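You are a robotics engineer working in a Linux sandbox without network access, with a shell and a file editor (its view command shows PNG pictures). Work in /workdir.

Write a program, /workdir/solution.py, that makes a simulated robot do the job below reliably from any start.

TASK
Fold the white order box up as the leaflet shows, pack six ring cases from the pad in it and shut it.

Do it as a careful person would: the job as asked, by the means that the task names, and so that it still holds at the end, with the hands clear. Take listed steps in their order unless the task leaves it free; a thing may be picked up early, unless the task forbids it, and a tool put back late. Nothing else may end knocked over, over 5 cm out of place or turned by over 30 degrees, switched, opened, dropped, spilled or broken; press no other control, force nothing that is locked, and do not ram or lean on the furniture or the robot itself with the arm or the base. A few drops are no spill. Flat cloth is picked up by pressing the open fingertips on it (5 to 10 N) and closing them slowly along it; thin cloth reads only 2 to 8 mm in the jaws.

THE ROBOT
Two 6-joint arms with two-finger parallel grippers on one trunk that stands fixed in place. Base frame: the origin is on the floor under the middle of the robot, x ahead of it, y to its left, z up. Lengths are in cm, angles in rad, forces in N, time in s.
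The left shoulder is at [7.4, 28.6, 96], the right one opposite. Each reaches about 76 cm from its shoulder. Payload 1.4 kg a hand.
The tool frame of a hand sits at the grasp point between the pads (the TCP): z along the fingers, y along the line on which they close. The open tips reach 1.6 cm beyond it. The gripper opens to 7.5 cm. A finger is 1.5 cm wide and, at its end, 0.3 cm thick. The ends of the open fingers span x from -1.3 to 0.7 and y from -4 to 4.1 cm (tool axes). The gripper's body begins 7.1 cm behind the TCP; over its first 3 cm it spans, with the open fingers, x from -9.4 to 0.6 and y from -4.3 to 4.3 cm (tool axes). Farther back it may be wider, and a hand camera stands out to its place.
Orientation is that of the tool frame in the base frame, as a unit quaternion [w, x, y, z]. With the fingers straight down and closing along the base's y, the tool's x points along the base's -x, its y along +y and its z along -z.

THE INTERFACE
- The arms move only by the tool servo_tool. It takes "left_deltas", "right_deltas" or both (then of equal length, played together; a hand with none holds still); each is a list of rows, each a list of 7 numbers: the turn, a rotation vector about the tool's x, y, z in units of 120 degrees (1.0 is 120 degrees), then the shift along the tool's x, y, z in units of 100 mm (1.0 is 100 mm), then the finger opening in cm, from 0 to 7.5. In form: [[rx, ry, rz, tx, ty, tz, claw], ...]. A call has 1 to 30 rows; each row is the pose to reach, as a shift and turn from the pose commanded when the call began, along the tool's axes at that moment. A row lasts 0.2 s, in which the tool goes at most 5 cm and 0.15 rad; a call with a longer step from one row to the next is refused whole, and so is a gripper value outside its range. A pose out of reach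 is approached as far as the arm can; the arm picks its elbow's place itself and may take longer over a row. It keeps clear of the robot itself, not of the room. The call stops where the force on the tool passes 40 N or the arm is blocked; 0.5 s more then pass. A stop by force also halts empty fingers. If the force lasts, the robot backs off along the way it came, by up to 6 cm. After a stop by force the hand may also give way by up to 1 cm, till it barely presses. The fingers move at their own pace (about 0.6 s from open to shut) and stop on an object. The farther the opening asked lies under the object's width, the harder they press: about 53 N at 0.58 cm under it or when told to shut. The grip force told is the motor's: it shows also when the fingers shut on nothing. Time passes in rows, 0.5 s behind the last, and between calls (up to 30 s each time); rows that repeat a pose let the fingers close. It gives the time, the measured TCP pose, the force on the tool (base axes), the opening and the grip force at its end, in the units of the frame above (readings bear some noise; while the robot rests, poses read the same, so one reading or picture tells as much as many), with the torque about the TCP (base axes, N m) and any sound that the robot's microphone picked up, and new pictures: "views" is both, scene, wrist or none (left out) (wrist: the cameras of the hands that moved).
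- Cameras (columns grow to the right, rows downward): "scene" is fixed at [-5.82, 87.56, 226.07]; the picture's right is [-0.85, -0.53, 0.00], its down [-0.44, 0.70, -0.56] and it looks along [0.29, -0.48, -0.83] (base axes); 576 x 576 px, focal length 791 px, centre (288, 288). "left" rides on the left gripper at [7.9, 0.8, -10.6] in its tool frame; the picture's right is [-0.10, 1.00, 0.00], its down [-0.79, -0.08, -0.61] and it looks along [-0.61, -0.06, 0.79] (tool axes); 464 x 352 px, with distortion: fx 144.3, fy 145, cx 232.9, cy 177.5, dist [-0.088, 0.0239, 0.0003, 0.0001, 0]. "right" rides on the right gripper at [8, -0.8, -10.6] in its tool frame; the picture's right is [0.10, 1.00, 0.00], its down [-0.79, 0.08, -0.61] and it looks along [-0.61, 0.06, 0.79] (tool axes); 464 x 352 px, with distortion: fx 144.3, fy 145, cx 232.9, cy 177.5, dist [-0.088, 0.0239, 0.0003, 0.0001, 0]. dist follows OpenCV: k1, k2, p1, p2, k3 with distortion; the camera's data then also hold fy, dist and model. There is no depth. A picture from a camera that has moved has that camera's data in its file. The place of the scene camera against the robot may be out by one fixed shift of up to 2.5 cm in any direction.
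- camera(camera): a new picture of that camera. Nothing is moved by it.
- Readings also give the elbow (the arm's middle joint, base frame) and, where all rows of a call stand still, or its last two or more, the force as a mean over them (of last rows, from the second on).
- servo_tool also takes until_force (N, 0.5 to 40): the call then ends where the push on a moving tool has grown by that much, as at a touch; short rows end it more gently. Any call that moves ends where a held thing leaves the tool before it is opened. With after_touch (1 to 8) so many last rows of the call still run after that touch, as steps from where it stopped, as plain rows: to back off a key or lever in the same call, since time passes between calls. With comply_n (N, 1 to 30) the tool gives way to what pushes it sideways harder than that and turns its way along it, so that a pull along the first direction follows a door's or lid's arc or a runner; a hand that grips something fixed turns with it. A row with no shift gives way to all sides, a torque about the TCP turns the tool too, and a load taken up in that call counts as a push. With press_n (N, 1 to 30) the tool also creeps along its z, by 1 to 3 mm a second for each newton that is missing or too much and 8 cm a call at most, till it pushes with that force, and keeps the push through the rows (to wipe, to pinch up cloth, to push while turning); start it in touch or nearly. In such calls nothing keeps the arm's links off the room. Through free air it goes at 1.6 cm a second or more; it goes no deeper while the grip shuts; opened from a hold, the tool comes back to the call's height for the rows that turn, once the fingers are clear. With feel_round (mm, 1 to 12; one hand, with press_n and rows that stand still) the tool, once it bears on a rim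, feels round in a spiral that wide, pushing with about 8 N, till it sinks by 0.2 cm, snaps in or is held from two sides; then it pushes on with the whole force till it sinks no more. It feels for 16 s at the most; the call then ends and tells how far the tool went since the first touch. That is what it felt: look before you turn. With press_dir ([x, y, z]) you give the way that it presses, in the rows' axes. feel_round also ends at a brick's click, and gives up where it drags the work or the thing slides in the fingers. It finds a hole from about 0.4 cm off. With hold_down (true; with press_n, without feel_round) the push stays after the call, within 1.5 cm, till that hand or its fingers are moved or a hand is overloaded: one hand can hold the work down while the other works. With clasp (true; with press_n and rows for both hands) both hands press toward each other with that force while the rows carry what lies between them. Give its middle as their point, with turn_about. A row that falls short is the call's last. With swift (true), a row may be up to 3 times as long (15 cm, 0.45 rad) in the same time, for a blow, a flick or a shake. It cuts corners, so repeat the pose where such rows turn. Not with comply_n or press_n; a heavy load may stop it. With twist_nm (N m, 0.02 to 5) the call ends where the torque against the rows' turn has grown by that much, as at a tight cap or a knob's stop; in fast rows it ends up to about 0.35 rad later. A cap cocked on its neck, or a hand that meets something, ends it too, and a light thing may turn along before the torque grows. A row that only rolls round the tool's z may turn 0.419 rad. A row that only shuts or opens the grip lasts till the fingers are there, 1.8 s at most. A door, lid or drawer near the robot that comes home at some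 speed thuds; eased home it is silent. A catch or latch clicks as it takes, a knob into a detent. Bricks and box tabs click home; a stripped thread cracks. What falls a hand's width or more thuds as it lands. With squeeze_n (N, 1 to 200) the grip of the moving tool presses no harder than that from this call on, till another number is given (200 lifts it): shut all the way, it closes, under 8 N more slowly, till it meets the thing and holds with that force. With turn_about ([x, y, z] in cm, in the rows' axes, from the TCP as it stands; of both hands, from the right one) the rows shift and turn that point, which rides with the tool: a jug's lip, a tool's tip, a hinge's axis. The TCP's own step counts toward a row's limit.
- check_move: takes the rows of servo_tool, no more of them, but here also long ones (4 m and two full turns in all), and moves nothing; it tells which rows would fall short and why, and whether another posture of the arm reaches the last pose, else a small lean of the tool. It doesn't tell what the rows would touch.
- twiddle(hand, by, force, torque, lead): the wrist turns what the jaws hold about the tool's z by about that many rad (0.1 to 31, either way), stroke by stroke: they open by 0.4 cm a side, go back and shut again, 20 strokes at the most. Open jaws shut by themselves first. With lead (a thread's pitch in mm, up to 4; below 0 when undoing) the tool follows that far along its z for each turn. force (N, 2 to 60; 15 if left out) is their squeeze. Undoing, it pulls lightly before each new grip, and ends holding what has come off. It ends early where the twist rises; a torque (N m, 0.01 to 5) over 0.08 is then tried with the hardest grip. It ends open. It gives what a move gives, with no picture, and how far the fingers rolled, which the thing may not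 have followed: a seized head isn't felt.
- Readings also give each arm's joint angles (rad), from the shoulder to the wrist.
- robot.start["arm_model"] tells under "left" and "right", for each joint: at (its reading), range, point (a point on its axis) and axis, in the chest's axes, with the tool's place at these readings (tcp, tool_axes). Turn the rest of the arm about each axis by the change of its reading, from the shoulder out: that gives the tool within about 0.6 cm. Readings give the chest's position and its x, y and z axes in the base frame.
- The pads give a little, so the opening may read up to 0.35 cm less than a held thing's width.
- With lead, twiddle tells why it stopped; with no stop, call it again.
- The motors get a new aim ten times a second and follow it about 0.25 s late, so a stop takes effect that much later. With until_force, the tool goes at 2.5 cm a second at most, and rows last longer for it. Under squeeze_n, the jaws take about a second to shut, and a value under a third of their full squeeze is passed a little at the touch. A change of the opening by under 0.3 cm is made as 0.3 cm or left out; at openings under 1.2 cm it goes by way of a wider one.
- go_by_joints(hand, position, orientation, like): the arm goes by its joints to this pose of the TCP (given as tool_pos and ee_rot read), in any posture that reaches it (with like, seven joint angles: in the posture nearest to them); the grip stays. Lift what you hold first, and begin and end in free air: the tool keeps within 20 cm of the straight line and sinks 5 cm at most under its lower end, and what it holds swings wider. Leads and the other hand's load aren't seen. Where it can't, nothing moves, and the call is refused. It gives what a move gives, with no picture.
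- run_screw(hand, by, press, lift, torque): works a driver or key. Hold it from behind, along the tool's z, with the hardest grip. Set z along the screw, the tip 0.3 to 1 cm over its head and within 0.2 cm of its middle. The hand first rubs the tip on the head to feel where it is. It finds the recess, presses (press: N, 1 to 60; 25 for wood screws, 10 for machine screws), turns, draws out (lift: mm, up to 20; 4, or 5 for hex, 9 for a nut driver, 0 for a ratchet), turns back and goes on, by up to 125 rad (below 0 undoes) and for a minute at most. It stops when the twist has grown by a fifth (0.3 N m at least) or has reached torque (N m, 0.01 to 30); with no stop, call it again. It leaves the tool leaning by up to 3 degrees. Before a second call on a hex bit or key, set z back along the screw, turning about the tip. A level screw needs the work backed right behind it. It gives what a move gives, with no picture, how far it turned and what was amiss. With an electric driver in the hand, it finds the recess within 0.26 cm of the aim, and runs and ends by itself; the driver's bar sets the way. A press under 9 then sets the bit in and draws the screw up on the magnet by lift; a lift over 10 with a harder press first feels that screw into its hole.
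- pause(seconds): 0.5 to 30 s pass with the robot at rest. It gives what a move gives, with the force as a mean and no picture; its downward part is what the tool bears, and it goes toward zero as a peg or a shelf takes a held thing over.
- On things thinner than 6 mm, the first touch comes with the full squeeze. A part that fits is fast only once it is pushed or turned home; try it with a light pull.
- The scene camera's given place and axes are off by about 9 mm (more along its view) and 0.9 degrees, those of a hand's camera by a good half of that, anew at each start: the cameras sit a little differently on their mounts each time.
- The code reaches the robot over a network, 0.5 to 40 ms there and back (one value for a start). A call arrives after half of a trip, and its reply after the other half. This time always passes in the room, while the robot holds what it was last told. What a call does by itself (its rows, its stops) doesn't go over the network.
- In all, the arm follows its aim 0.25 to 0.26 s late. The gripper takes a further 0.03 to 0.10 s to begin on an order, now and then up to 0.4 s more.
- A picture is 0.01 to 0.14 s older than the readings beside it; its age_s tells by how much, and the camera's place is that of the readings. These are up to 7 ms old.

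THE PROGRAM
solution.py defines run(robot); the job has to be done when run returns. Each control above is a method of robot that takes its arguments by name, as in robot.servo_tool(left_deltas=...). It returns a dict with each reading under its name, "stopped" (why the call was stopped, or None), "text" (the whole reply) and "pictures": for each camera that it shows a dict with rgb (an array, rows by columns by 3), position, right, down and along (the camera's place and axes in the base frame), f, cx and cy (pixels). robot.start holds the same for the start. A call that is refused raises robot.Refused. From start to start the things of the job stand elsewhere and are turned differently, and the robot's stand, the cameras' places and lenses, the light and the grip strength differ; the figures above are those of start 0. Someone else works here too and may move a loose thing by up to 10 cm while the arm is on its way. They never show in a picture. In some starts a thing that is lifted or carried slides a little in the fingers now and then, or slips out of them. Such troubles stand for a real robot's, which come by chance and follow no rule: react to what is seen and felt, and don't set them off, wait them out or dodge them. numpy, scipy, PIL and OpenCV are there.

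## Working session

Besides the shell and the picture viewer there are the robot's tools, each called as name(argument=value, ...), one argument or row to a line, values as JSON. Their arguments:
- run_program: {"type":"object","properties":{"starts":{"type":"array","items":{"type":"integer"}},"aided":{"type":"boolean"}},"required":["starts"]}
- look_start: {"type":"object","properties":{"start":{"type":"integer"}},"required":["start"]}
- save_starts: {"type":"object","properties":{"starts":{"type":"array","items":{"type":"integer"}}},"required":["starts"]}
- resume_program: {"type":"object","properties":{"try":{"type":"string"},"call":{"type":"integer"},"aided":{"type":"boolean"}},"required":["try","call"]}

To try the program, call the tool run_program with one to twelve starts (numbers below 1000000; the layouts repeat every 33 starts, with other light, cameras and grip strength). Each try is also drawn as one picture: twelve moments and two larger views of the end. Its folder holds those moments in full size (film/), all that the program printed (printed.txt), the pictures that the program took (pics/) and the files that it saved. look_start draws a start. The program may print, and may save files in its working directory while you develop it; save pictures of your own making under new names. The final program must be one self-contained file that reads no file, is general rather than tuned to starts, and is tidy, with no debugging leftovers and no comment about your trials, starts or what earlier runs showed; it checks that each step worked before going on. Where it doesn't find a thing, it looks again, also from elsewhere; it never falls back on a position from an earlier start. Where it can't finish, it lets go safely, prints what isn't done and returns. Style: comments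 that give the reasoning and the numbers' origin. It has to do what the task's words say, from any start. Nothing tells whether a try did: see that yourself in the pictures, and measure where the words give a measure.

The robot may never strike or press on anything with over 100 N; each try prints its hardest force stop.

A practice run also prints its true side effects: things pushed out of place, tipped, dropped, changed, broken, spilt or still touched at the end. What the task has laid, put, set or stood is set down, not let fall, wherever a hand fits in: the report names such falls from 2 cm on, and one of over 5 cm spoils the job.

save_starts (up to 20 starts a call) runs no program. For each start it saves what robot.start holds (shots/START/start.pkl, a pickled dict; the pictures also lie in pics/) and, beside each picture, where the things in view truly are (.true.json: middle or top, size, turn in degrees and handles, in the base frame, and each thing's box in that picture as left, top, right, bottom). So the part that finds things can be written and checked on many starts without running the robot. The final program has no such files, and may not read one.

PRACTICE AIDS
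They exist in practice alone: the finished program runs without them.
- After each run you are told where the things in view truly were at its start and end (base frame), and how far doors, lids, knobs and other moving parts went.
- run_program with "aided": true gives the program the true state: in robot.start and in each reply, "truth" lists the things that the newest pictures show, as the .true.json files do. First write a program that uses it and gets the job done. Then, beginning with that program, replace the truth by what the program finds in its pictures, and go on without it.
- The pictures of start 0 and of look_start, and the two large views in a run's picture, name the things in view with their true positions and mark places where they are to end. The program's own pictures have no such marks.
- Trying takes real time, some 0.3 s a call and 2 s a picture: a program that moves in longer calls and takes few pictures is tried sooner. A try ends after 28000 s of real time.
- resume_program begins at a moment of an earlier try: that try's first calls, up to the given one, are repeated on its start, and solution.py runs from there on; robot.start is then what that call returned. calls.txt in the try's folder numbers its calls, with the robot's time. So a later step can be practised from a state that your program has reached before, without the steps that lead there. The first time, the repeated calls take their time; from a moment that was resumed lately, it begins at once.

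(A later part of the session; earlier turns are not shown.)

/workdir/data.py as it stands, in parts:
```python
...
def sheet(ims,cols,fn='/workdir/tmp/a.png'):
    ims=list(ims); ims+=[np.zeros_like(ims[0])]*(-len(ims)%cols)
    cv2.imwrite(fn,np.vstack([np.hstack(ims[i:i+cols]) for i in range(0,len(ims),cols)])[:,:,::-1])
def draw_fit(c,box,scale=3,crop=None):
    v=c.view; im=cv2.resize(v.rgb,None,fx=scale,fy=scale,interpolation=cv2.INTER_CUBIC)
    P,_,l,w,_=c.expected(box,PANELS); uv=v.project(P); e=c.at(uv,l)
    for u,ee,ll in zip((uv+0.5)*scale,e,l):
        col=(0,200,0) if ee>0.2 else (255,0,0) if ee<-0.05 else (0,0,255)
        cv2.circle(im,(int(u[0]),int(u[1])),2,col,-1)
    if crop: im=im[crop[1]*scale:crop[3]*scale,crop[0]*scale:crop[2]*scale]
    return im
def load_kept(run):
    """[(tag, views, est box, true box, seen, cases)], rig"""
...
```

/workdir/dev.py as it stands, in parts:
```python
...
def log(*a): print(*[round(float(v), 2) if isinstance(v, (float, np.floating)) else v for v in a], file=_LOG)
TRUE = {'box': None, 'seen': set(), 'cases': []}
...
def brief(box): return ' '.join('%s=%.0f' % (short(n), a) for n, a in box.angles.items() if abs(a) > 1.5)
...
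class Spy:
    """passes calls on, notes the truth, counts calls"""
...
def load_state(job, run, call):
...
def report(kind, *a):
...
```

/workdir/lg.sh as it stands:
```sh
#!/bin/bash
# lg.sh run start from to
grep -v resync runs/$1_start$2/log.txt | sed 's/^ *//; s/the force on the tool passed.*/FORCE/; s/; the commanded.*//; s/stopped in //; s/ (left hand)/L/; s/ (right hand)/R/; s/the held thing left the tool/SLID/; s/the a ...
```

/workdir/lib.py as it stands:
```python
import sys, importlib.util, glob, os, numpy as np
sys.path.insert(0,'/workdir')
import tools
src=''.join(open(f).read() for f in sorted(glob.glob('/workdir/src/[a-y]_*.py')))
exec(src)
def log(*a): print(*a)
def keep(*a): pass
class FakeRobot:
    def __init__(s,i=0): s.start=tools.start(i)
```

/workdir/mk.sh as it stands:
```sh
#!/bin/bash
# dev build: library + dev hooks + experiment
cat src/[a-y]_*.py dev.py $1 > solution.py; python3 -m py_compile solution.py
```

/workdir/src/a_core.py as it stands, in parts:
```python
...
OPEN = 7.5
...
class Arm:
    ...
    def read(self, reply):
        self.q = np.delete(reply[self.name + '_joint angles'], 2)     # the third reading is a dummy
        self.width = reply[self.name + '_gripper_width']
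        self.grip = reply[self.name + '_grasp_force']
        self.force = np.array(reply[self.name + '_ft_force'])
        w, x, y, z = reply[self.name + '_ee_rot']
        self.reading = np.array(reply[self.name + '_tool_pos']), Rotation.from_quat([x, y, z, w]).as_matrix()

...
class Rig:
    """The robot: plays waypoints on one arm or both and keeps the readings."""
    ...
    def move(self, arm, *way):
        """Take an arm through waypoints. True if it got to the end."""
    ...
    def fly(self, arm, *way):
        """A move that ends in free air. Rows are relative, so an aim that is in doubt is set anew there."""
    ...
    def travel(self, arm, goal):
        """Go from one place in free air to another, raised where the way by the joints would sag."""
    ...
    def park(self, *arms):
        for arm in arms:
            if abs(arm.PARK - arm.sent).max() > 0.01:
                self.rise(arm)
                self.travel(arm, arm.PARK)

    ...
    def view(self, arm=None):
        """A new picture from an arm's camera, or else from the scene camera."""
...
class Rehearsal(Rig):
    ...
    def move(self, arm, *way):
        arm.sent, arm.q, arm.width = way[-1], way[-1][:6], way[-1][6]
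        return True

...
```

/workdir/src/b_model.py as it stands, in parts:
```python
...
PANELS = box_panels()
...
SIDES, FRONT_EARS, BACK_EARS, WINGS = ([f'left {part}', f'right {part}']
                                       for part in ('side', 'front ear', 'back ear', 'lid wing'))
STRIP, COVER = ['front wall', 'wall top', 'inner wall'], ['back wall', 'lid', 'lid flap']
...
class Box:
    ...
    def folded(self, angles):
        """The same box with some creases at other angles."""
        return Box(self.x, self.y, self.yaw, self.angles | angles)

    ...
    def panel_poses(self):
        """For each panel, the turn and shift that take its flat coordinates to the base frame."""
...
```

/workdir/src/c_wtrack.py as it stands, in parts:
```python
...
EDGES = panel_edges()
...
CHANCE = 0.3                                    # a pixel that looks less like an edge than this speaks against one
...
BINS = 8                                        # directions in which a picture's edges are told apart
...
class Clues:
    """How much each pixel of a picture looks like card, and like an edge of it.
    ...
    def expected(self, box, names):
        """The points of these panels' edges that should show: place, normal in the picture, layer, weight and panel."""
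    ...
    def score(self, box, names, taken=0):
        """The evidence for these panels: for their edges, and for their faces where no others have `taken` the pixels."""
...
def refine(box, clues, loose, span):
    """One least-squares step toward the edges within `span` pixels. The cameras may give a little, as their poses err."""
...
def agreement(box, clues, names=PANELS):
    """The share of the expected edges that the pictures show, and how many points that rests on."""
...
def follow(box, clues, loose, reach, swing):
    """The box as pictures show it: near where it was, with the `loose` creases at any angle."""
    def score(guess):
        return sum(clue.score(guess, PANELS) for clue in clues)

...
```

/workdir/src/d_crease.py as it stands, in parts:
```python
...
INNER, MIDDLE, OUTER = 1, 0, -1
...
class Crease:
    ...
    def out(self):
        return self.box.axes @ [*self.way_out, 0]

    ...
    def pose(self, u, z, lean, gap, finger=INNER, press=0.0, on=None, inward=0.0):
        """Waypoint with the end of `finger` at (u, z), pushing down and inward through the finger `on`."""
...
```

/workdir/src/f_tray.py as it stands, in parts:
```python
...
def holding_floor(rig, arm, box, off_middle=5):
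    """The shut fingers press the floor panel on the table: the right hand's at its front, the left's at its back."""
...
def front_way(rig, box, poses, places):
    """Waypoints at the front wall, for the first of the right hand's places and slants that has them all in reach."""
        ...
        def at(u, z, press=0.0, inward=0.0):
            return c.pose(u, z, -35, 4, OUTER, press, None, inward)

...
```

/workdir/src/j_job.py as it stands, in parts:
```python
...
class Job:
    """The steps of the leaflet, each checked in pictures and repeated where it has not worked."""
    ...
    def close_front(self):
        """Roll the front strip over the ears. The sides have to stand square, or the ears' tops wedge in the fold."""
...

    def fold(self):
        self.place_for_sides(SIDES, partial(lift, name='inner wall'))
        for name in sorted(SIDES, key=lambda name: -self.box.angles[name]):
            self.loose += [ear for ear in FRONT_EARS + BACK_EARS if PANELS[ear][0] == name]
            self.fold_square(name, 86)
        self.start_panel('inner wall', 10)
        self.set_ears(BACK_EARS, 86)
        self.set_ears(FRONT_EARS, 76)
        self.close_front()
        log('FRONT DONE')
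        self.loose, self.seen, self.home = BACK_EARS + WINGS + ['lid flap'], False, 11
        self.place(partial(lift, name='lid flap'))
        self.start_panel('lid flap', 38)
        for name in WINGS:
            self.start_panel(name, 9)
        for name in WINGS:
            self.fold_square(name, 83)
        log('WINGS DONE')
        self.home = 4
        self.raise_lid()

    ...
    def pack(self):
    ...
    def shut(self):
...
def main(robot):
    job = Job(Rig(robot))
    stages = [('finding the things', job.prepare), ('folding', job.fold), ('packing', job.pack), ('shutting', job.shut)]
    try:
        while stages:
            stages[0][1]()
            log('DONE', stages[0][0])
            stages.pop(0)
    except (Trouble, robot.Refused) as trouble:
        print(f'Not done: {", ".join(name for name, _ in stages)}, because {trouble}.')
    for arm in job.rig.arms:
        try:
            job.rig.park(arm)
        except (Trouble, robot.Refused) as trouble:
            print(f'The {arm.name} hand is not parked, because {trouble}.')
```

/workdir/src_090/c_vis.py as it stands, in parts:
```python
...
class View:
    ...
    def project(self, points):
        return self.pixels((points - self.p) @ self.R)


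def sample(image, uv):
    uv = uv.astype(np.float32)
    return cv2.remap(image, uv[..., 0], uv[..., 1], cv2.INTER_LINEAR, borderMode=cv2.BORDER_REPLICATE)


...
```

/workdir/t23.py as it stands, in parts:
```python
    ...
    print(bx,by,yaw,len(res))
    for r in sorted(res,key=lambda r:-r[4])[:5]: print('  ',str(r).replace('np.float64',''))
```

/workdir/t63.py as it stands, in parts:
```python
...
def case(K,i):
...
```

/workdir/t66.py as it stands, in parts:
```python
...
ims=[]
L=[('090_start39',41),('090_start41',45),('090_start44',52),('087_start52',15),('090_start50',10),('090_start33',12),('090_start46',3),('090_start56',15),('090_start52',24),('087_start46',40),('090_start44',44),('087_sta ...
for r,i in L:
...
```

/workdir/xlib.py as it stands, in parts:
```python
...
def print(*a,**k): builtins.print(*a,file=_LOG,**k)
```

```bash
cd /workdir; python3 - <<'E'
p='src/j_job.py'; s=open(p).read()
def rep(a,b,n=1):
    global s
    assert s.count(a)>=1,a
    s=s.replace(a,b)
rep("    def fold(self):","    def fold_tray(self):")
rep("""        log('FRONT DONE')
""","""
    def fold_cover(self):
""")
rep("""    stages = [('finding the things', job.prepare), ('folding', job.fold), ('packing', job.pack), ('shutting', job.shut)]
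""","""    stages = [('finding the things', job.prepare), ('folding the tray', job.fold_tray), ('folding the lid', job.fold_cover),
              ('packing', job.pack), ('shutting', job.shut)]
""")
open(p,'w').write(s)
E
cat > exp42.py <<'E'


def run(robot):
    job = Job(Rig(Spy(robot))); rig = job.rig
    load_state(job, '090_start41', 290)
    job.loose = SIDES + FRONT_EARS + BACK_EARS + STRIP
    rig.view()
    box = job.box
    with holding_floor(rig, rig.left, box):
        c, way = front_way(rig, box, roll_poses, ((-7, 20),))
        rig.travel(c.arm, way[0])
        rig.move(c.arm, *way[1:])
        report('rolled', rig, c)
    rig.fly(c.arm, *[c.pose(u, z, lean, gap, OUTER) for u, z, lean, gap in
                         ((0.5, 2.5, 0, 2), (1, 3, 0, 3.5), (2, 5, -10, 6), (3.5, 9, -20, OPEN), (5, 13, -20, OPEN))])
    try:
        job.close_front(); job.fold_cover(); job.pack(); job.shut()
    except Trouble as t:
        log('TROUBLE', t)
    rig.park(*rig.arms)
    log(brief(TRUE['box']))
E
sed -i "s/            angles = self.look()\n            leaning/XX/" src/j_job.py; grep -n "def close_front" -A 24 src/j_job.py; grep -n "def roll_poses" -A 8 src/f_tray.py
```

```text
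182:    def close_front(self):
183-        """Roll the front strip over the ears. The sides have to stand square, or the ears' tops wedge in the fold."""
184-        self.loose = SIDES + FRONT_EARS + BACK_EARS + STRIP
185-        upright = dict.fromkeys(SIDES, 84)
186-        for _ in range(16):
187-            angles = self.look()
188-            leaning = [name for name in SIDES if angles[name] < upright[name]]
189-            if angles['front wall'] > 75:       # unless it is locked, it springs back to about 50
190-                self.box, self.locked = self.box.folded(LOCKED), True
191-                return
192-            if min(angles[name] for name in FRONT_EARS) < 65:
193-                self.set_ears(FRONT_EARS, 74)
194-            elif leaning:                       # folding an ear pulls its side wall outward
195-                for name in leaning:
196-                    upright[name] -= 3 * self.attempt(stand, name=name)
197-            elif sum(angles[name] for name in STRIP) < 9:
198-                self.attempt(lift, name='inner wall')
199-            else:
200-                self.attempt(raise_front if angles['front wall'] < 32 else lock_front)
201-        raise Trouble('the front wall does not lock')
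202-
203-    def raise_lid(self):
204-        def all_at_the_lid(rig, box):
205-            for step in (start_lid, raise_back, packing_plan, shut_lid):
206-                step(rig, box)
119:def roll_poses(c):
120-    """Turn the inner wall over and down with the inner fingertip and pinch it to the front wall.
121-
122-    The fingertip has to stay on the wall's face: were the wall's end to get onto the pad, it would jam there.
123-    """
124-    bent = c.box.angles['inner wall']
125-    if bent < 60:                               # the fingertip first pushes the whole strip upright
126-        def touch(front, inner, off=0.3):
127-            heading = front + inner
```

```bash
cd /workdir; sed -i "s/    bent = c.box.angles\['inner wall'\]/    bent = c.box.angles['wall top'] + c.box.angles['inner wall']/" src/f_tray.py; ./mk.sh exp42.py
```

```text
(no output)
```

resume_program(
  try="090_start41",
  call=290,
  aided=true,
)

```text
start 41: the program ran to its end; ended at 825 s after 582 calls; force stops 0; side effects: none; picture: runs/093_start41/film.png
truly, at the start (base frame, cm): white order box middle [38.3, 5.5, 75.1], turned -14.0 degrees; ring case middle [41.7, -37.8, 76.9], turned 42.0 degrees; white order box inside top [38.3, 5.6, 75.3], turned -14.0 degrees; ring case middle [37.2, -19.6, 76.9], turned 43.0 degrees; ring case middle [42.5, -26.2, 76.9], turned 40.0 degrees; ring case middle [47.9, -32.8, 76.9], turned 35.0 degrees; ring case middle [31.0, -24.6, 76.9], turned 36.0 degrees; ring case middle [36.3, -31.2, 76.9], turned 44.0 degrees; white order box left front ear middle [23.4, -1.9, 75.1], turned to -0.0 degrees (shut 90.0, open 0.0); white order box front wall middle [35.7, -4.9, 75.1], turned to -0.0 degrees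 (shut 90.0, open 0.0); pink mould half middle [32.5, -50.0, 75.8], turned -84.0 degrees; white order box wall top middle [35.0, -7.6, 75.1], turned to 0.0 degrees (shut 90.0, open 0.0); white order box left side middle [26.0, 8.5, 75.1], turned to 0.0 degrees (shut 90.0, open 0.0); white order box inner wall middle [34.4, -10.2, 75.1], turned to 0.0 degrees (shut 90.0, open 0.0); pad middle [39.4, -28.7, 75.3], turned 39.0 degrees; yellow mould half middle [45.5, -50.0, 75.8], turned -95.0 degrees
truly, at the end (base frame, cm): white order box middle [42.0, 15.9, 75.1], turned -2.0 degrees; ring case middle [41.7, -37.8, 76.9], turned 42.0 degrees; white order box inside top [42.0, 16.1, 75.3], turned -2.0 degrees; ring case middle [37.2, -19.6, 76.9], turned 43.0 degrees; ring case middle [42.5, -26.2, 76.9], turned 40.0 degrees; ring case middle [47.9, -32.8, 76.9], turned 35.0 degrees; ring case middle [31.0, -24.6, 76.9], turned 36.0 degrees; ring case middle [36.3, -31.2, 76.9], turned 44.0 degrees; white order box left lid wing middle [31.2, 37.4, 75.2], turned to 0.3 degrees (shut 90.0, open 0.0); white order box left back ear middle [34.5, 23.8, 78.0], turned to 95.0 degrees (shut 90.0, open 0.0); pink mould half middle [32.5, -50.0, 75.8], turned -84.0 degrees; white order box lid middle [42.8, 36.7, 75.2], turned to -0.1 degrees (shut 90.0, open 0.0); pad middle [39.4, -28.7, 75.3], turned 39.0 degrees; white order box lid flap middle [43.2, 46.3, 75.2], turned to 0.2 degrees (shut 90.0, open 0.0); perforated flask middle [45.5, 57.0, 82.5], turned -90.0 degrees; white order box back wall middle [42.4, 26.6, 75.2], turned to 0.1 degrees (shut 90.0, open 0.0)
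truly, parts that move: white order box left front ear turns from 90 (shut) to 0 (open) degrees: -0 at the start, -0 to 106.1 on the way, 88.6 at the end; white order box front wall turns from 90 (shut) to 0 (open) degrees: -0 at the start, -0 to 90.3 on the way, 50.9 at the end; white order box wall top turns from 90 (shut) to 0 (open) degrees: 0 at the start, 0 to 26 on the way, 9.4 at the end; white order box left side turns from 90 (shut) to 0 (open) degrees: 0 at the start, 0 to 92 on the way, 81.6 at the end; white order box inner wall turns from 90 (shut) to 0 (open) degrees: 0 at the start, 0 to 121.7 on the way, 65.2 at the end; white order box right front ear turns from 90 (shut) to 0 (open) degrees: 89.6 at the start, 89.4 to 89.9 on the way, 89.9 at the end; white order box right side turns from 90 (shut) to 0 (open) degrees: 85.8 at the start, 85.4 to 85.8 on the way, 85.8 at the end; white order box left back ear turns from 90 (shut) to 0 (open) degrees: 95.4 at the start, 95 to 95.4 on the way, 95 at the end
```

```bash
cd /workdir; ./lg.sh 093 41 1 120 170
```

```text
rolled -7 20 [-1.9  4.4 -1.9] w 2.0 ls=84 rs=86 fw=90 wt=17 iw=117 mv [-0.2 -0.2] left [-1.3  5.4 -0.2]
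#313/491s see 0.60/595 at 42.8 12.9 4 err 0.3 -0.1 0.5 ls=81 rs=86? lfe=88 rfe=90 lbe=95 rbe=86? fw=51 wt=3(9) iw=71(65)
#313/491s stand left side
#324/507s see 0.61/584 at 43.0 13.0 4 err 0.2 0.0 0.0 ls=82 rs=86 lfe=88 rfe=90? lbe=94 rbe=86 fw=49? wt=1(9) iw=75(65)
#324/507s lock_front
rolled -7 20 [-2.9  3.6 -0.7] w 5.0 ls=91 rs=85 fw=65 wt=12 iw=109 mv [-0.2 -0. ] left [-1.2  5.1 10. ]
#343/542s see 0.60/602 at 42.9 13.5 3 err 0.3 -0.0 0.1 ls=81 rs=86? lfe=89 rfe=90? lbe=95 rbe=87? fw=49 wt=3(10) iw=75(65)
#343/542s lock_front
rolled -7 20 [-3.1  3.6 -1.2] w 5.0 ls=92 rs=86 fw=66 wt=11 iw=109 mv [-0.3  0.1] left [-1.5  5.1  9.6]
#362/577s see 0.60/588 at 42.7 14.0 2 err 0.2 -0.0 0.0 ls=81 rs=86? lfe=89 rfe=89? lbe=95 rbe=87? fw=48(51) wt=5(10) iw=74(65)
#362/577s lock_front
rolled -7 20 [-3.   3.5 -0.2] w 5.0 ls=91 rs=86 fw=65 wt=12 iw=109 mv [-0.2  0. ] left [-1.3  5.   9.9]
#382/613s see 0.61/599 at 42.5 14.4 1 err 0.2 -0.1 -0.2 ls=81 rs=86? lfe=89 rfe=90? lbe=95 rbe=86? fw=49 wt=5(10) iw=73(65)
#382/613s lock_front
rolled -7 20 [-3.   3.6 -0.7] w 5.0 ls=91 rs=86 fw=65 wt=12 iw=108 mv [-0.2  0.1] left [-1.2  5.2  9.9]
#401/649s see 0.61/598 at 42.4 14.9 -0 err 0.2 0.0 -0.1 ls=81 rs=86? lfe=89 rfe=90? lbe=96 rbe=86? fw=49 wt=5(9) iw=73(65)
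#401/649s lock_front
rolled -7 20 [-2.8  3.3 -0.2] w 5.0 ls=90 rs=86 fw=63 wt=11 iw=109 mv [-0.3  0.1] left [-1.1  5.1 10.1]
#420/684s see 0.61/605 at 42.3 15.4 -1 err 0.2 -0.0 -0.0 ls=81 rs=86? lfe=89 rfe=90 lbe=95 rbe=86? fw=50 wt=5(10) iw=72(65)
#420/684s lock_front
rolled -7 20 [-3.   3.7 -0.9] w 5.0 ls=91 rs=86 fw=65 wt=12 iw=109 mv [-0.2  0. ] left [-1.3  5.1  9.8]
#439/719s see 0.53/450 at 42.2 15.9 -2 err 0.2 0.0 -0.2 ls=2(82) rs=86? lfe=-30(89) rfe=90 lbe=92(95) rbe=86? fw=51 wt=3(9) iw=73(65)
#442/731s fold_ear left front ear
cannot fold_ears the left front ear is out of reach
TROUBLE every place for the box is out of reach
fw=51 wt=9 iw=65 ls=82 lfe=89 lbe=95 rs=86 rfe=90 rbe=86
```

```bash
cd /workdir; cat t68.py; cat data.py | head -70; cat t63.py
```

```text
# view benchmark cases: t68.py 090_start33:8 ...
exec(open('/workdir/t63.py').read().split("if __name__")[0])
ims=[]
for a in sys.argv[1:]:
    if ':' not in a: continue
    run,i=a.split(':'); K,rig=load_kept(run); views,T,seen,loose,prior=case(K,int(i))
    clues=[Clues(v) for v in views]; box=follow(prior,clues,loose,4,12)
    f=lambda b:' '.join('%s=%.0f'%(short(n),b.angles[n]) for n in loose)
    sc=lambda b:sum(c.score(b,PANELS) for c in clues)
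    print(a,'est',f(box),'|true',f(T),'|prior',f(prior),np.round([box.x-T.x,box.y-T.y,box.yaw-T.yaw],1),'score %.0f true %.0f'%(sc(box),sc(T)))
    for c in clues:
        im=draw_fit(c,box,1.5 if 0 else 2,(32,0,432,230)); ims+=[cv2.resize(im,None,fx=.6,fy=.6,interpolation=cv2.INTER_AREA)]
sheet(ims,4)
# offline access to the pictures with truth
exec(open('/workdir/lib.py').read())
import pickle
def load_run(run):
    D=pickle.load(open(f'/workdir/runs/{run}/data.pkl','rb')); st=int(run.split('start')[1])
    rig=Rig(FakeRobot(st))
    fs=[f'/workdir/runs/{run}/state.pkl']+sorted(glob.glob(f'/workdir/runs/*_start{st}/state.pkl'))[::-1]
    if st==11: fs=['/workdir/runs/064_start11/state.pkl']
    f=next(f for f in fs if os.path.exists(f))
    for a,v in zip(rig.arms,pickle.load(open(f,'rb'))[1]): a.offsets,a.shift,a.mount=v
    out=[]
    for tag,name,reply,pic,angles,pose in D:
        arm=rig.left if name=='left' else rig.right
        arm.read(reply); v=View(pic,arm); v.width=arm.width
        seen={t['name'][16:] for t in reply.get('truth',[])}
        out.append((tag,v,Box(*pose,angles),seen))
    return out
def draw(v,box,scale=2,colour=(255,0,0)):
    im=cv2.resize(v.rgb,None,fx=scale,fy=scale,interpolation=cv2.INTER_CUBIC)
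    if box is not None:
      for n,(R,t) in box.panel_poses().items():
        o=PANELS[n][3]; P=np.concatenate([np.linspace(a,b,8) for a,b in zip(o,np.roll(o,-1,0))])
        P=np.c_[P,np.full(len(P),CARD/2)]@R.T+t
        ok=((P-v.p)@v.R)[:,2]>1
        for u in (v.project(P[ok])+0.5)*scale: cv2.circle(im,(int(u[0]),int(u[1])),1,colour,-1)
    return im
def sheet(ims,cols,fn='/workdir/tmp/a.png'):
    ims=list(ims); ims+=[np.zeros_like(ims[0])]*(-len(ims)%cols)
    cv2.imwrite(fn,np.vstack([np.hstack(ims[i:i+cols]) for i in range(0,len(ims),cols)])[:,:,::-1])
def draw_fit(c,box,scale=3,crop=None):
    v=c.view; im=cv2.resize(v.rgb,None,fx=scale,fy=scale,interpolation=cv2.INTER_CUBIC)
    P,_,l,w,_=c.expected(box,PANELS); uv=v.project(P); e=c.at(uv,l)
    for u,ee,ll in zip((uv+0.5)*scale,e,l):
        col=(0,200,0) if ee>0.2 else (255,0,0) if ee<-0.05 else (0,0,255)
        cv2.circle(im,(int(u[0]),int(u[1])),2,col,-1)
    if crop: im=im[crop[1]*scale:crop[3]*scale,crop[0]*scale:crop[2]*scale]
    return im
def load_kept(run):
    """[(tag, views, est box, true box, seen, cases)], rig"""
    st=int(run.split('start')[1]); rig=Rig(FakeRobot(st%33)); out=[]
    with open(f'/workdir/runs/{run}/kept.pkl','rb') as f:
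        while True:
            try: tag,vs,est,true,seen,cases=pickle.load(f)[:6]
            except EOFError: break
            views=[]
            for data,R,p,nudge,name in vs:
                v=View(data); v.R,v.p,v.nudge=R,p,nudge; v.arm=name and getattr(rig,name); views.append(v)
            out.append((tag,views,est and Box(*est),true and Box(*true),seen,cases))
    return out,rig
# tracker test on kept pictures: all raised panels loose, priors partly wrong
exec(open('/workdir/data.py').read())
import sys,time
from multiprocessing import Pool
cv2.setNumThreads(1)
runs=[a for a in sys.argv[1:] if 'start' in a] or [r.split('/')[1] for r in sorted(glob.glob('runs/0[89][07]*/kept.pkl'))]; V='-v' in sys.argv
STEP=4; OFF=0
for a in sys.argv[1:]:
    if '=' in a: exec(a)
def short(n): return ''.join(w[0] for w in n.split())
def case(K,i):
    tag,views,est,T,seen,_=K[i]; rng=np.random.default_rng(i)
    T=T.folded({})
    for n in PANELS:      # angles not seen now: take them only if the same before and after
        if n not in seen:
            later=next((k[3].angles[n] for k in K[i:] if n in k[4]),None)
            if later is not None and abs(later-T.angles[n])>5: T.angles[n]=later if abs(est.angles[n]-later)<abs(est.angles[n]-T.angles[n]) else T.angles[n]
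    locked=T.angles['front wall']>85
    if locked: T=T.folded(LOCKED); names=BACK_EARS+['lid flap']+(WINGS if min(T.angles[n] for n in WINGS)<80 else ['back wall','lid'])
    else:
        names=SIDES+(BACK_EARS+FRONT_EARS if min(T.angles[n] for n in SIDES)>10 else [])
        names+=['wall top','inner wall']+['front wall']*int(T.angles['front wall']>5)
    loose=[n for n in PANELS if n in names]
    prior=Box(T.x+rng.normal()*1.2,T.y+rng.normal()*1.2,T.yaw+rng.normal()*3,{n:T.angles[n]+(rng.normal()*6 if n in loose and n!='wall top' else 0) for n in PANELS})
    wrong=[n for n in loose if n in seen and n not in ('wall top',)]
    if wrong and i%3: prior.angles[wrong[rng.integers(len(wrong))]]=[0,45,86][rng.integers(3)]
    return views,T,seen,loose,prior
def one(run):
    K,rig=load_kept(run); out=[]
    for i,(tag,views,est,T,seen,_) in enumerate(K):
        if tag!='look' or i%STEP!=OFF or 'floor' not in seen or views[0].arm is rig.right and run<'090': continue
        views,T,seen,loose,prior=case(K,i)
        t=time.process_time(); clues=[Clues(v) for v in views]; box=follow(prior,clues,loose,4,12); t=time.process_time()-t
        share,count=agreement(box,clues)
        m=[c.covered(box,PANELS)>0 for c in clues]; spill=sum(-np.minimum(c.card,0)[k].sum() for c,k in zip(clues,m))/sum(k.sum() for k in m)
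        for b in (box,T): b.angles['inner wall']+=b.angles['wall top']
        out.append((run,i,share,count,t,np.hypot(box.x-T.x,box.y-T.y),{n:(box.angles[n],T.angles[n]) for n in loose if n in seen and n!='wall top'},spill))
    return out
if __name__=='__main__':
  R=sum(Pool(2).map(one,runs,1),[])
  print(len(R),'share',np.percentile([r[2] for r in R],[0,5,50]).round(2),'spill',np.percentile([r[7] for r in R],[50,95,100]).round(3),'time',np.percentile([r[4] for r in R],[50,100]).round(1),'pos',np.percentile([r[5] for r in R],[50,95,100]).round(2))
  for n in PANELS:
    e=np.array([r[6][n][0]-r[6][n][1] for r in R if n in r[6]])
    if len(e): print(short(n),len(e),'%.1f/%.1f/%d'%(np.median(e),np.percentile(abs(e),90),(abs(e)>7).sum()),end=' | ')
  print()
  if V:
   for r in R:
    bad={short(n):(round(a),round(b)) for n,(a,b) in r[6].items() if abs(a-b)>7}
    if bad or r[5]>0.9: print(r[0][1:3]+r[0][-3:],r[1],'%.2f %.1f %.3f'%(r[2],r[5],r[7]),str(bad).replace("'",""))
```

```bash
cd /workdir; export OMP_NUM_THREADS=1 OPENBLAS_NUM_THREADS=1; cat > t74.py <<'E'
# show kept looks as the run saw them: t74.py RUN idx... ; draws the fit from the stored prior
exec(open('/workdir/data.py').read())
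def short(n): return ''.join(w[0] for w in n.split())
run=sys.argv[1]; K,rig=load_kept(run); ims=[]
LOOSE={'t':SIDES+FRONT_EARS+BACK_EARS+STRIP,'s':SIDES+FRONT_EARS+BACK_EARS+STRIP[1:],'w':BACK_EARS+WINGS+['lid flap'],'c':BACK_EARS+COVER,'n':[]}
for a in sys.argv[2:]:
    i,kind=int(a[:-1]),a[-1]; tag,views,prior,T,seen,_=K[i]; loose=LOOSE[kind]
    clues=[Clues(v) for v in views]; box=follow(prior,clues,loose,4,12)
    f=lambda b:' '.join('%s=%.0f'%(short(n),b.angles[n]) for n in loose)
    sc=lambda b:sum(c.score(b,PANELS) for c in clues)
    print(a,'est',f(box),'|true',f(T),np.round([box.x-T.x,box.y-T.y,box.yaw-T.yaw],1),'score %.0f true %.0f'%(sc(box),sc(box.folded(T.angles))),np.round(agreement(box,clues),2))
    for c in clues: ims+=[draw_fit(c,box,2,(0,0,464,270))]
sheet([cv2.resize(im,None,fx=.75,fy=.75,interpolation=cv2.INTER_AREA) for im in ims],2)
E
python3 t74.py 093_start41 6t 7t
```

```text
6t est ls=81 rs=86 lfe=89 rfe=90 lbe=95 rbe=86 fw=50 wt=5 iw=72 |true ls=82 rs=86 lfe=89 rfe=90 lbe=95 rbe=86 fw=51 wt=10 iw=65 [ 0.2 -0.  -0. ] score 1094 true 1090 [  0.61 605.54]
7t est ls=2 rs=86 lfe=-30 rfe=90 lbe=92 rbe=86 fw=51 wt=3 iw=73 |true ls=82 rs=86 lfe=89 rfe=90 lbe=95 rbe=86 fw=51 wt=9 iw=65 [ 0.2  0.  -0.2] score 1130 true 1093 [  0.52 448.94]
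```

View /workdir/tmp/a.png

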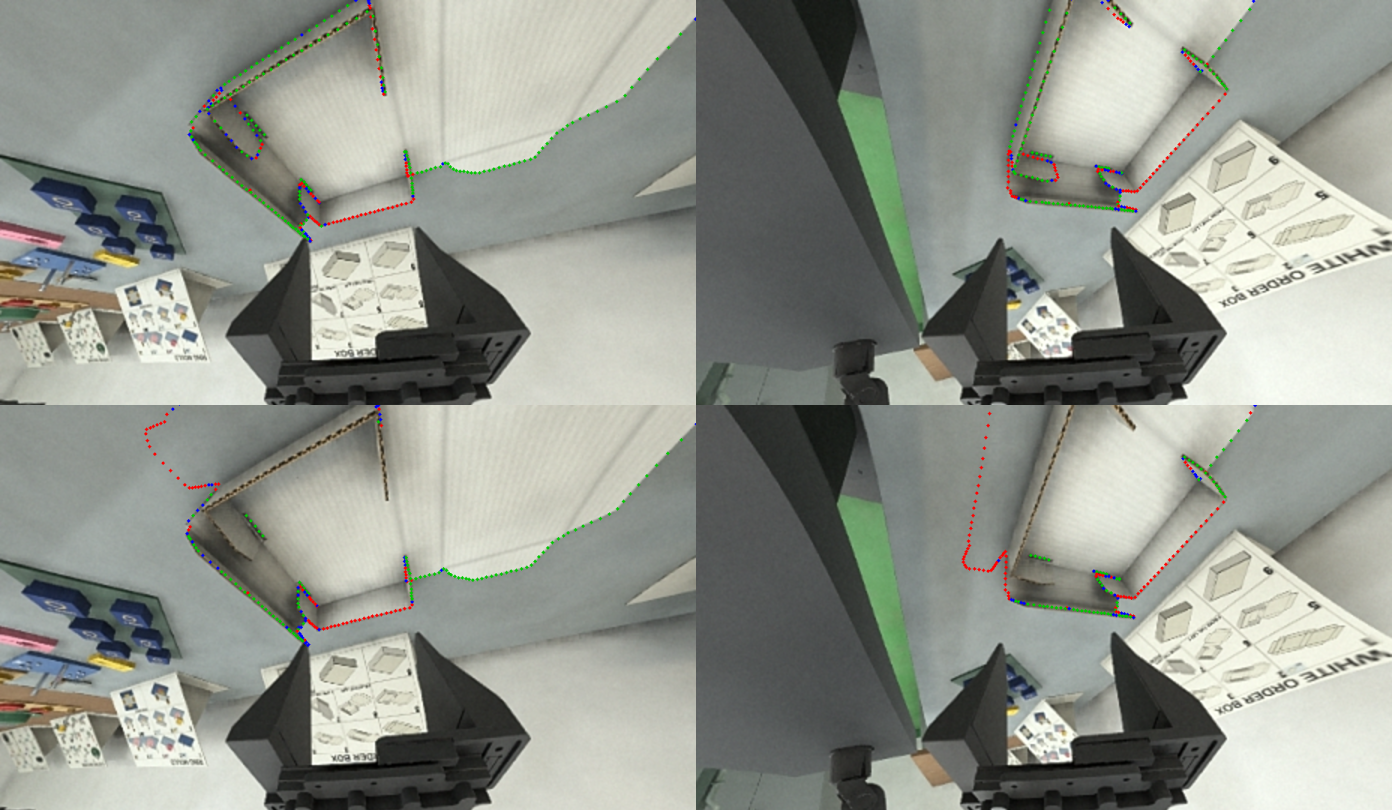

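```bash
cd /workdir; export OMP_NUM_THREADS=1 OPENBLAS_NUM_THREADS=1; cat > t75.py <<'E'
exec(open('/workdir/data.py').read())
ims=[]
for a in sys.argv[1:]:
    run,i=a.split(':'); K,rig=load_kept(run)
    for v in K[int(i)][1]:
        c=Clues(v); rgb=v.rgb.astype(np.float32); white=np.percentile(rgb.mean(2),90)
        smooth=cv2.GaussianBlur(np.log(rgb+0.1*white),(0,0),0.9); light=rgb.min(2)
        colour=smooth-np.median(smooth[light>=np.percentile(light,88)],0)
        w=colour@np.float32([1,0,-1])
        ims+=[v.rgb,np.uint8(np.clip(128+w*900,0,255))[...,None].repeat(3,2),np.uint8(128+127*c.card)[...,None].repeat(3,2)]
sheet(ims,3)
E
python3 t75.py 093_start41:7
```

```text
(no output)
```

View /workdir/tmp/a.png

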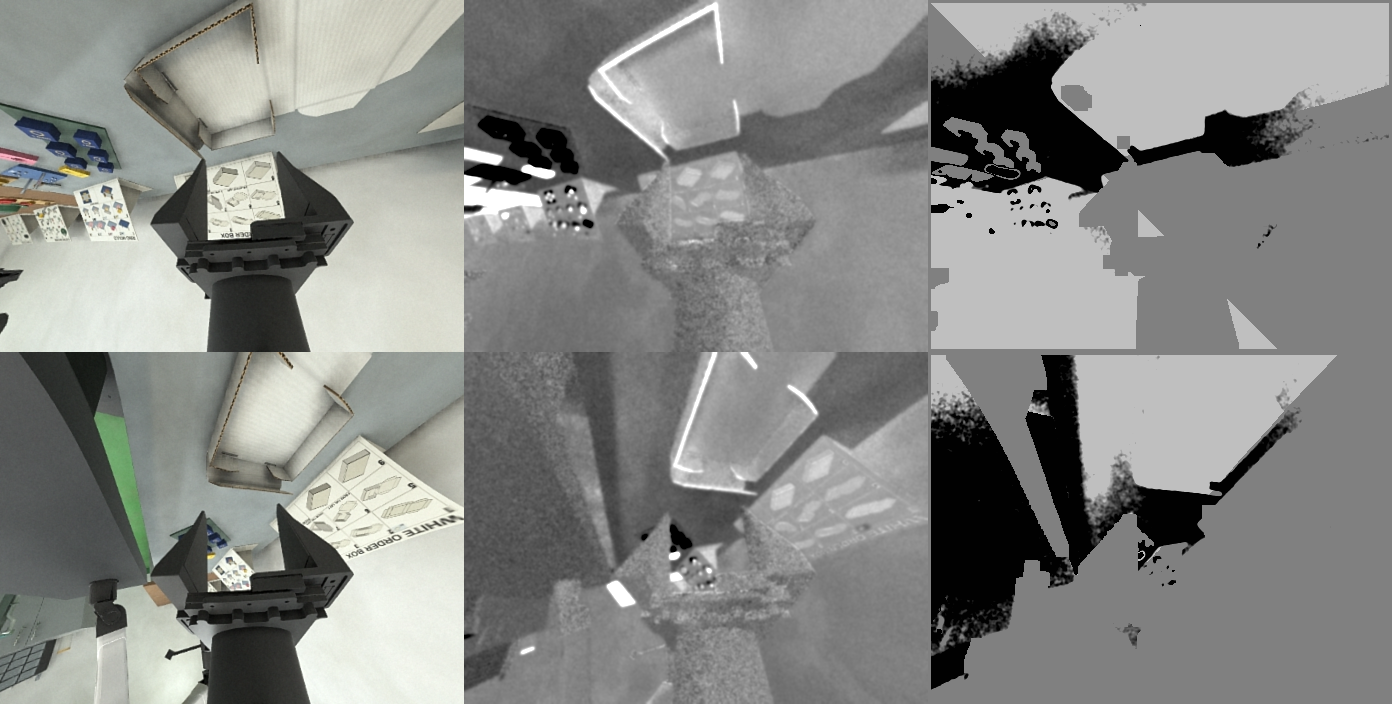

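```bash
cd /workdir; export OMP_NUM_THREADS=1 OPENBLAS_NUM_THREADS=1; cat > t76.py <<'E'
exec(open('/workdir/t63.py').read().split("if __name__")[0])
from collections import defaultdict
def stat(run):
    K,rig=load_kept(run); out=[]
    for i,(tag,views,est,T,seen,_) in enumerate(K):
        if tag!='look' or i%3 or 'floor' not in seen: continue
        views,T,seen,loose,prior=case(K,i); clues=[Clues(v) for v in views]; box=T.folded({})
        for span in (3,3,2.5,2): refine(box,clues,loose,span)
        poses=box.panel_poses()
        for c in clues:
            P,N,l,w,pn=c.expected(box,PANELS); uv=c.view.project(P); ok=(l==BINS)&(w>0.6)&(sample(c.clear,uv[None])[0]>0.9)
            if not ok.any(): continue
            e=np.max([c.at(uv[ok]+s*N[ok],l[ok]) for s in (-1,0,1)],0)+CHANCE
            for p,k,ee in zip(P[ok],pn[ok],e):
                n=list(PANELS)[k]; R,t=poses[n]; f=(p-t)@R; j=np.argmin(np.linalg.norm(EDGES[n][:,:2]-f[:2],axis=1))
                if n in seen: out.append((short(n),tuple(EDGES[n][j,3:5].round(1)+0),ee))
    return out
D=defaultdict(list)
for n,k,e in sum(Pool(2).map(stat,[r for r in runs if r>'09'],1),[]): D[n,k].append(e)
last=None
for (n,k),e in sorted(D.items()):
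    if len(e)>15: print(('\n'+n if n!=last else ''),'(%.1f,%.1f) %.2f/%d'%(*k,np.mean(e),len(e)),end=' '); last=n
E
python3 t76.py
```

```text
fw (0.0,-1.0) 0.15/47 
iw (-0.9,-0.3) 0.53/19  (0.0,-1.0) 0.57/417 
lbe (-1.0,0.0) 0.68/136  (-0.9,0.4) 0.68/132  (0.0,1.0) 0.76/16 
lf (0.0,1.0) 0.68/224 
lfe (-1.0,0.0) 0.42/308  (-0.9,-0.4) 0.56/93 
llw (-1.0,0.0) 0.79/94  (-0.9,-0.5) 0.81/41  (-0.7,-0.7) 0.71/16  (-0.4,0.9) 0.70/28 
ls (-1.0,0.0) 0.71/1016 
rbe (-1.0,0.0) 0.06/73  (0.0,1.0) 0.66/194  (0.9,0.4) 0.69/162  (1.0,0.0) 0.62/271 
rfe (0.0,-1.0) 0.61/54  (0.9,-0.4) 0.73/37  (1.0,0.0) 0.25/285 
rlw (1.0,0.0) 0.43/99 
rs (1.0,0.0) 0.45/1597 
```

```bash
cd /workdir; export OMP_NUM_THREADS=1 OPENBLAS_NUM_THREADS=1; cat > t77.py <<'E'
exec(open('/workdir/t63.py').read().split("if __name__")[0])
def stat(run):
    K,rig=load_kept(run); out=[]
    for i,(tag,views,est,T,seen,_) in enumerate(K):
        if tag!='look' or i%2 or 'floor' not in seen: continue
        views,T,seen,loose,prior=case(K,i); clues=[Clues(v) for v in views]; box=T.folded({})
        for span in (3,3,2.5,2): refine(box,clues,loose,span)
        poses=box.panel_poses()
        for c in clues:
          for n in SIDES:
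            if n not in seen or box.angles[n]<30: continue
            R,t=poses[n]; s=1 if 'right' in n else -1
            P=np.array([[s*15.08,y,.15] for y in np.linspace(-6,6,13)])@R.T+t; uv=c.view.project(P); ok=sample(c.clear,uv[None])[0]>0.9
            if ok.sum()<6: continue
            sight=c.view.p-P[6]; d=np.linalg.norm(sight); sight/=d
            e=np.max([c.at(uv[ok]+[a,b],np.full(ok.sum(),BINS)) for a in (-1,0,1) for b in (-1,0,1)],0)+CHANCE
            out.append((s,np.degrees(np.arctan2(sight@R[:,2],s*sight@R[:,0])),d,e.mean(),int(run[-2:])))
    return out
A=np.array(sum(Pool(2).map(stat,[r for r in runs if r>'09']+['093_start41'],1),[]))
for s in (-1,1):
    B=A[A[:,0]==s]; print(s,[(a,int(m.sum()),round(B[m,3].mean(),2),int(B[m,2].mean())) for a in range(-70,80,10) for m in [(B[:,1]>=a)&(B[:,1]<a+10)] if m.any()])
B=A[A[:,0]==1]; print([(a,int(m.sum()),round(B[m,3].mean(),2)) for a in range(16,40,2) for m in [(B[:,2]>=a)&(B[:,2]<a+2)] if m.any()])
E
python3 t77.py | sed 's/np.float64//g'
```

```text
-1 [(-30, 1, (0.84), 22), (-20, 3, (0.84), 23), (-10, 11, (0.83), 24), (0, 21, (0.82), 22), (10, 29, (0.79), 23), (20, 16, (0.8), 24), (30, 2, (0.45), 23)]
1 [(20, 3, (0.68), 29), (30, 51, (0.57), 29), (40, 58, (0.4), 29), (50, 14, (0.15), 28), (60, 9, (0.06), 30), (70, 1, (-0.0), 27)]
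[(24, 4, (0.52)), (26, 53, (0.45)), (28, 39, (0.4)), (30, 22, (0.38)), (32, 8, (0.3)), (34, 5, (0.25)), (36, 4, (0.71)), (38, 1, (0.5))]
```

```bash
cd /workdir; sed -n 1,62p src/c_vis.py
```

```text
# -------------------------------------------------------------------------------------------- seeing

class View:
    """A picture with its camera; a hand camera's pose follows the arm's calibration."""

    def __init__(self, picture, arm=None):
        self.data, self.arm = picture, arm
        self.rgb = np.asarray(picture['rgb'])
        u, _, v = np.linalg.svd(np.column_stack([picture['right'], picture['down'], picture['along']]))
        self.R, self.p, self.nudge = u @ v, np.array(picture['position'], float), np.zeros(6)
        if arm:
            p, R = arm.reading
            self.q = arm.q
            self.on_tool = R.T @ self.R, R.T @ (self.p - p)
            self.settle()

    def settle(self):
        self.R, self.p = self.placed(self.arm.offsets, self.arm.shift, self.arm.mount)

    def placed(self, offsets, shift, mount):
        p, R, _ = self.arm.forward(self.q + offsets)
        return R @ turn(mount[:3]) @ self.on_tool[0], p + shift + R @ (self.on_tool[1] + mount[3:])

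    def pixels(self, local):
        """Pixel coordinates of points given in the camera's axes."""
        depth = np.maximum(local[..., 2], 1e-3)
        x, y = local[..., 0] / depth, local[..., 1] / depth
        if 'dist' in self.data:
            k1, k2, p1, p2, _ = self.data['dist']
            r2 = np.minimum(x * x + y * y, 9)
            s = 1 + k1 * r2 + k2 * r2 * r2
            x, y = x * s + 2 * p1 * x * y + p2 * (r2 + 2 * x * x), y * s + p1 * (r2 + 2 * y * y) + 2 * p2 * x * y
        d = self.data                           # the given centre counts from a pixel's corner
        return np.stack([d['f'] * x + d['cx'], d.get('fy', d['f']) * y + d['cy']], -1) - 0.5

    def project(self, points):
        return self.pixels((points - self.p) @ self.R)


def sample(image, uv):
    uv = uv.astype(np.float32)
    return cv2.remap(image, uv[..., 0], uv[..., 1], cv2.INTER_LINEAR, borderMode=cv2.BORDER_REPLICATE)


def flat_outline(step=0.5):
    """Points on the flat blank's rim, with their outward normals."""
    points, normals = [], []
    for *_, outline in PANELS.values():
        for a, b in zip(outline, np.roll(outline, -1, 0)):
            n = int(np.linalg.norm(b - a) / step)
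            if n:
                normal = unit([b[1] - a[1], a[0] - b[0]])
                p = a + (b - a) * ((np.arange(n) + 0.5) / n)[:, None]
                free = ~np.any([within(other, p + gap * normal)
                                for *_, other in PANELS.values() for gap in (0.1, 0.6, 1.2)], 0)
                points += [[*xy, CARD] for xy in p[free]]
                normals += [[*normal, 0]] * free.sum()
    return np.array(points), np.array(normals)
```

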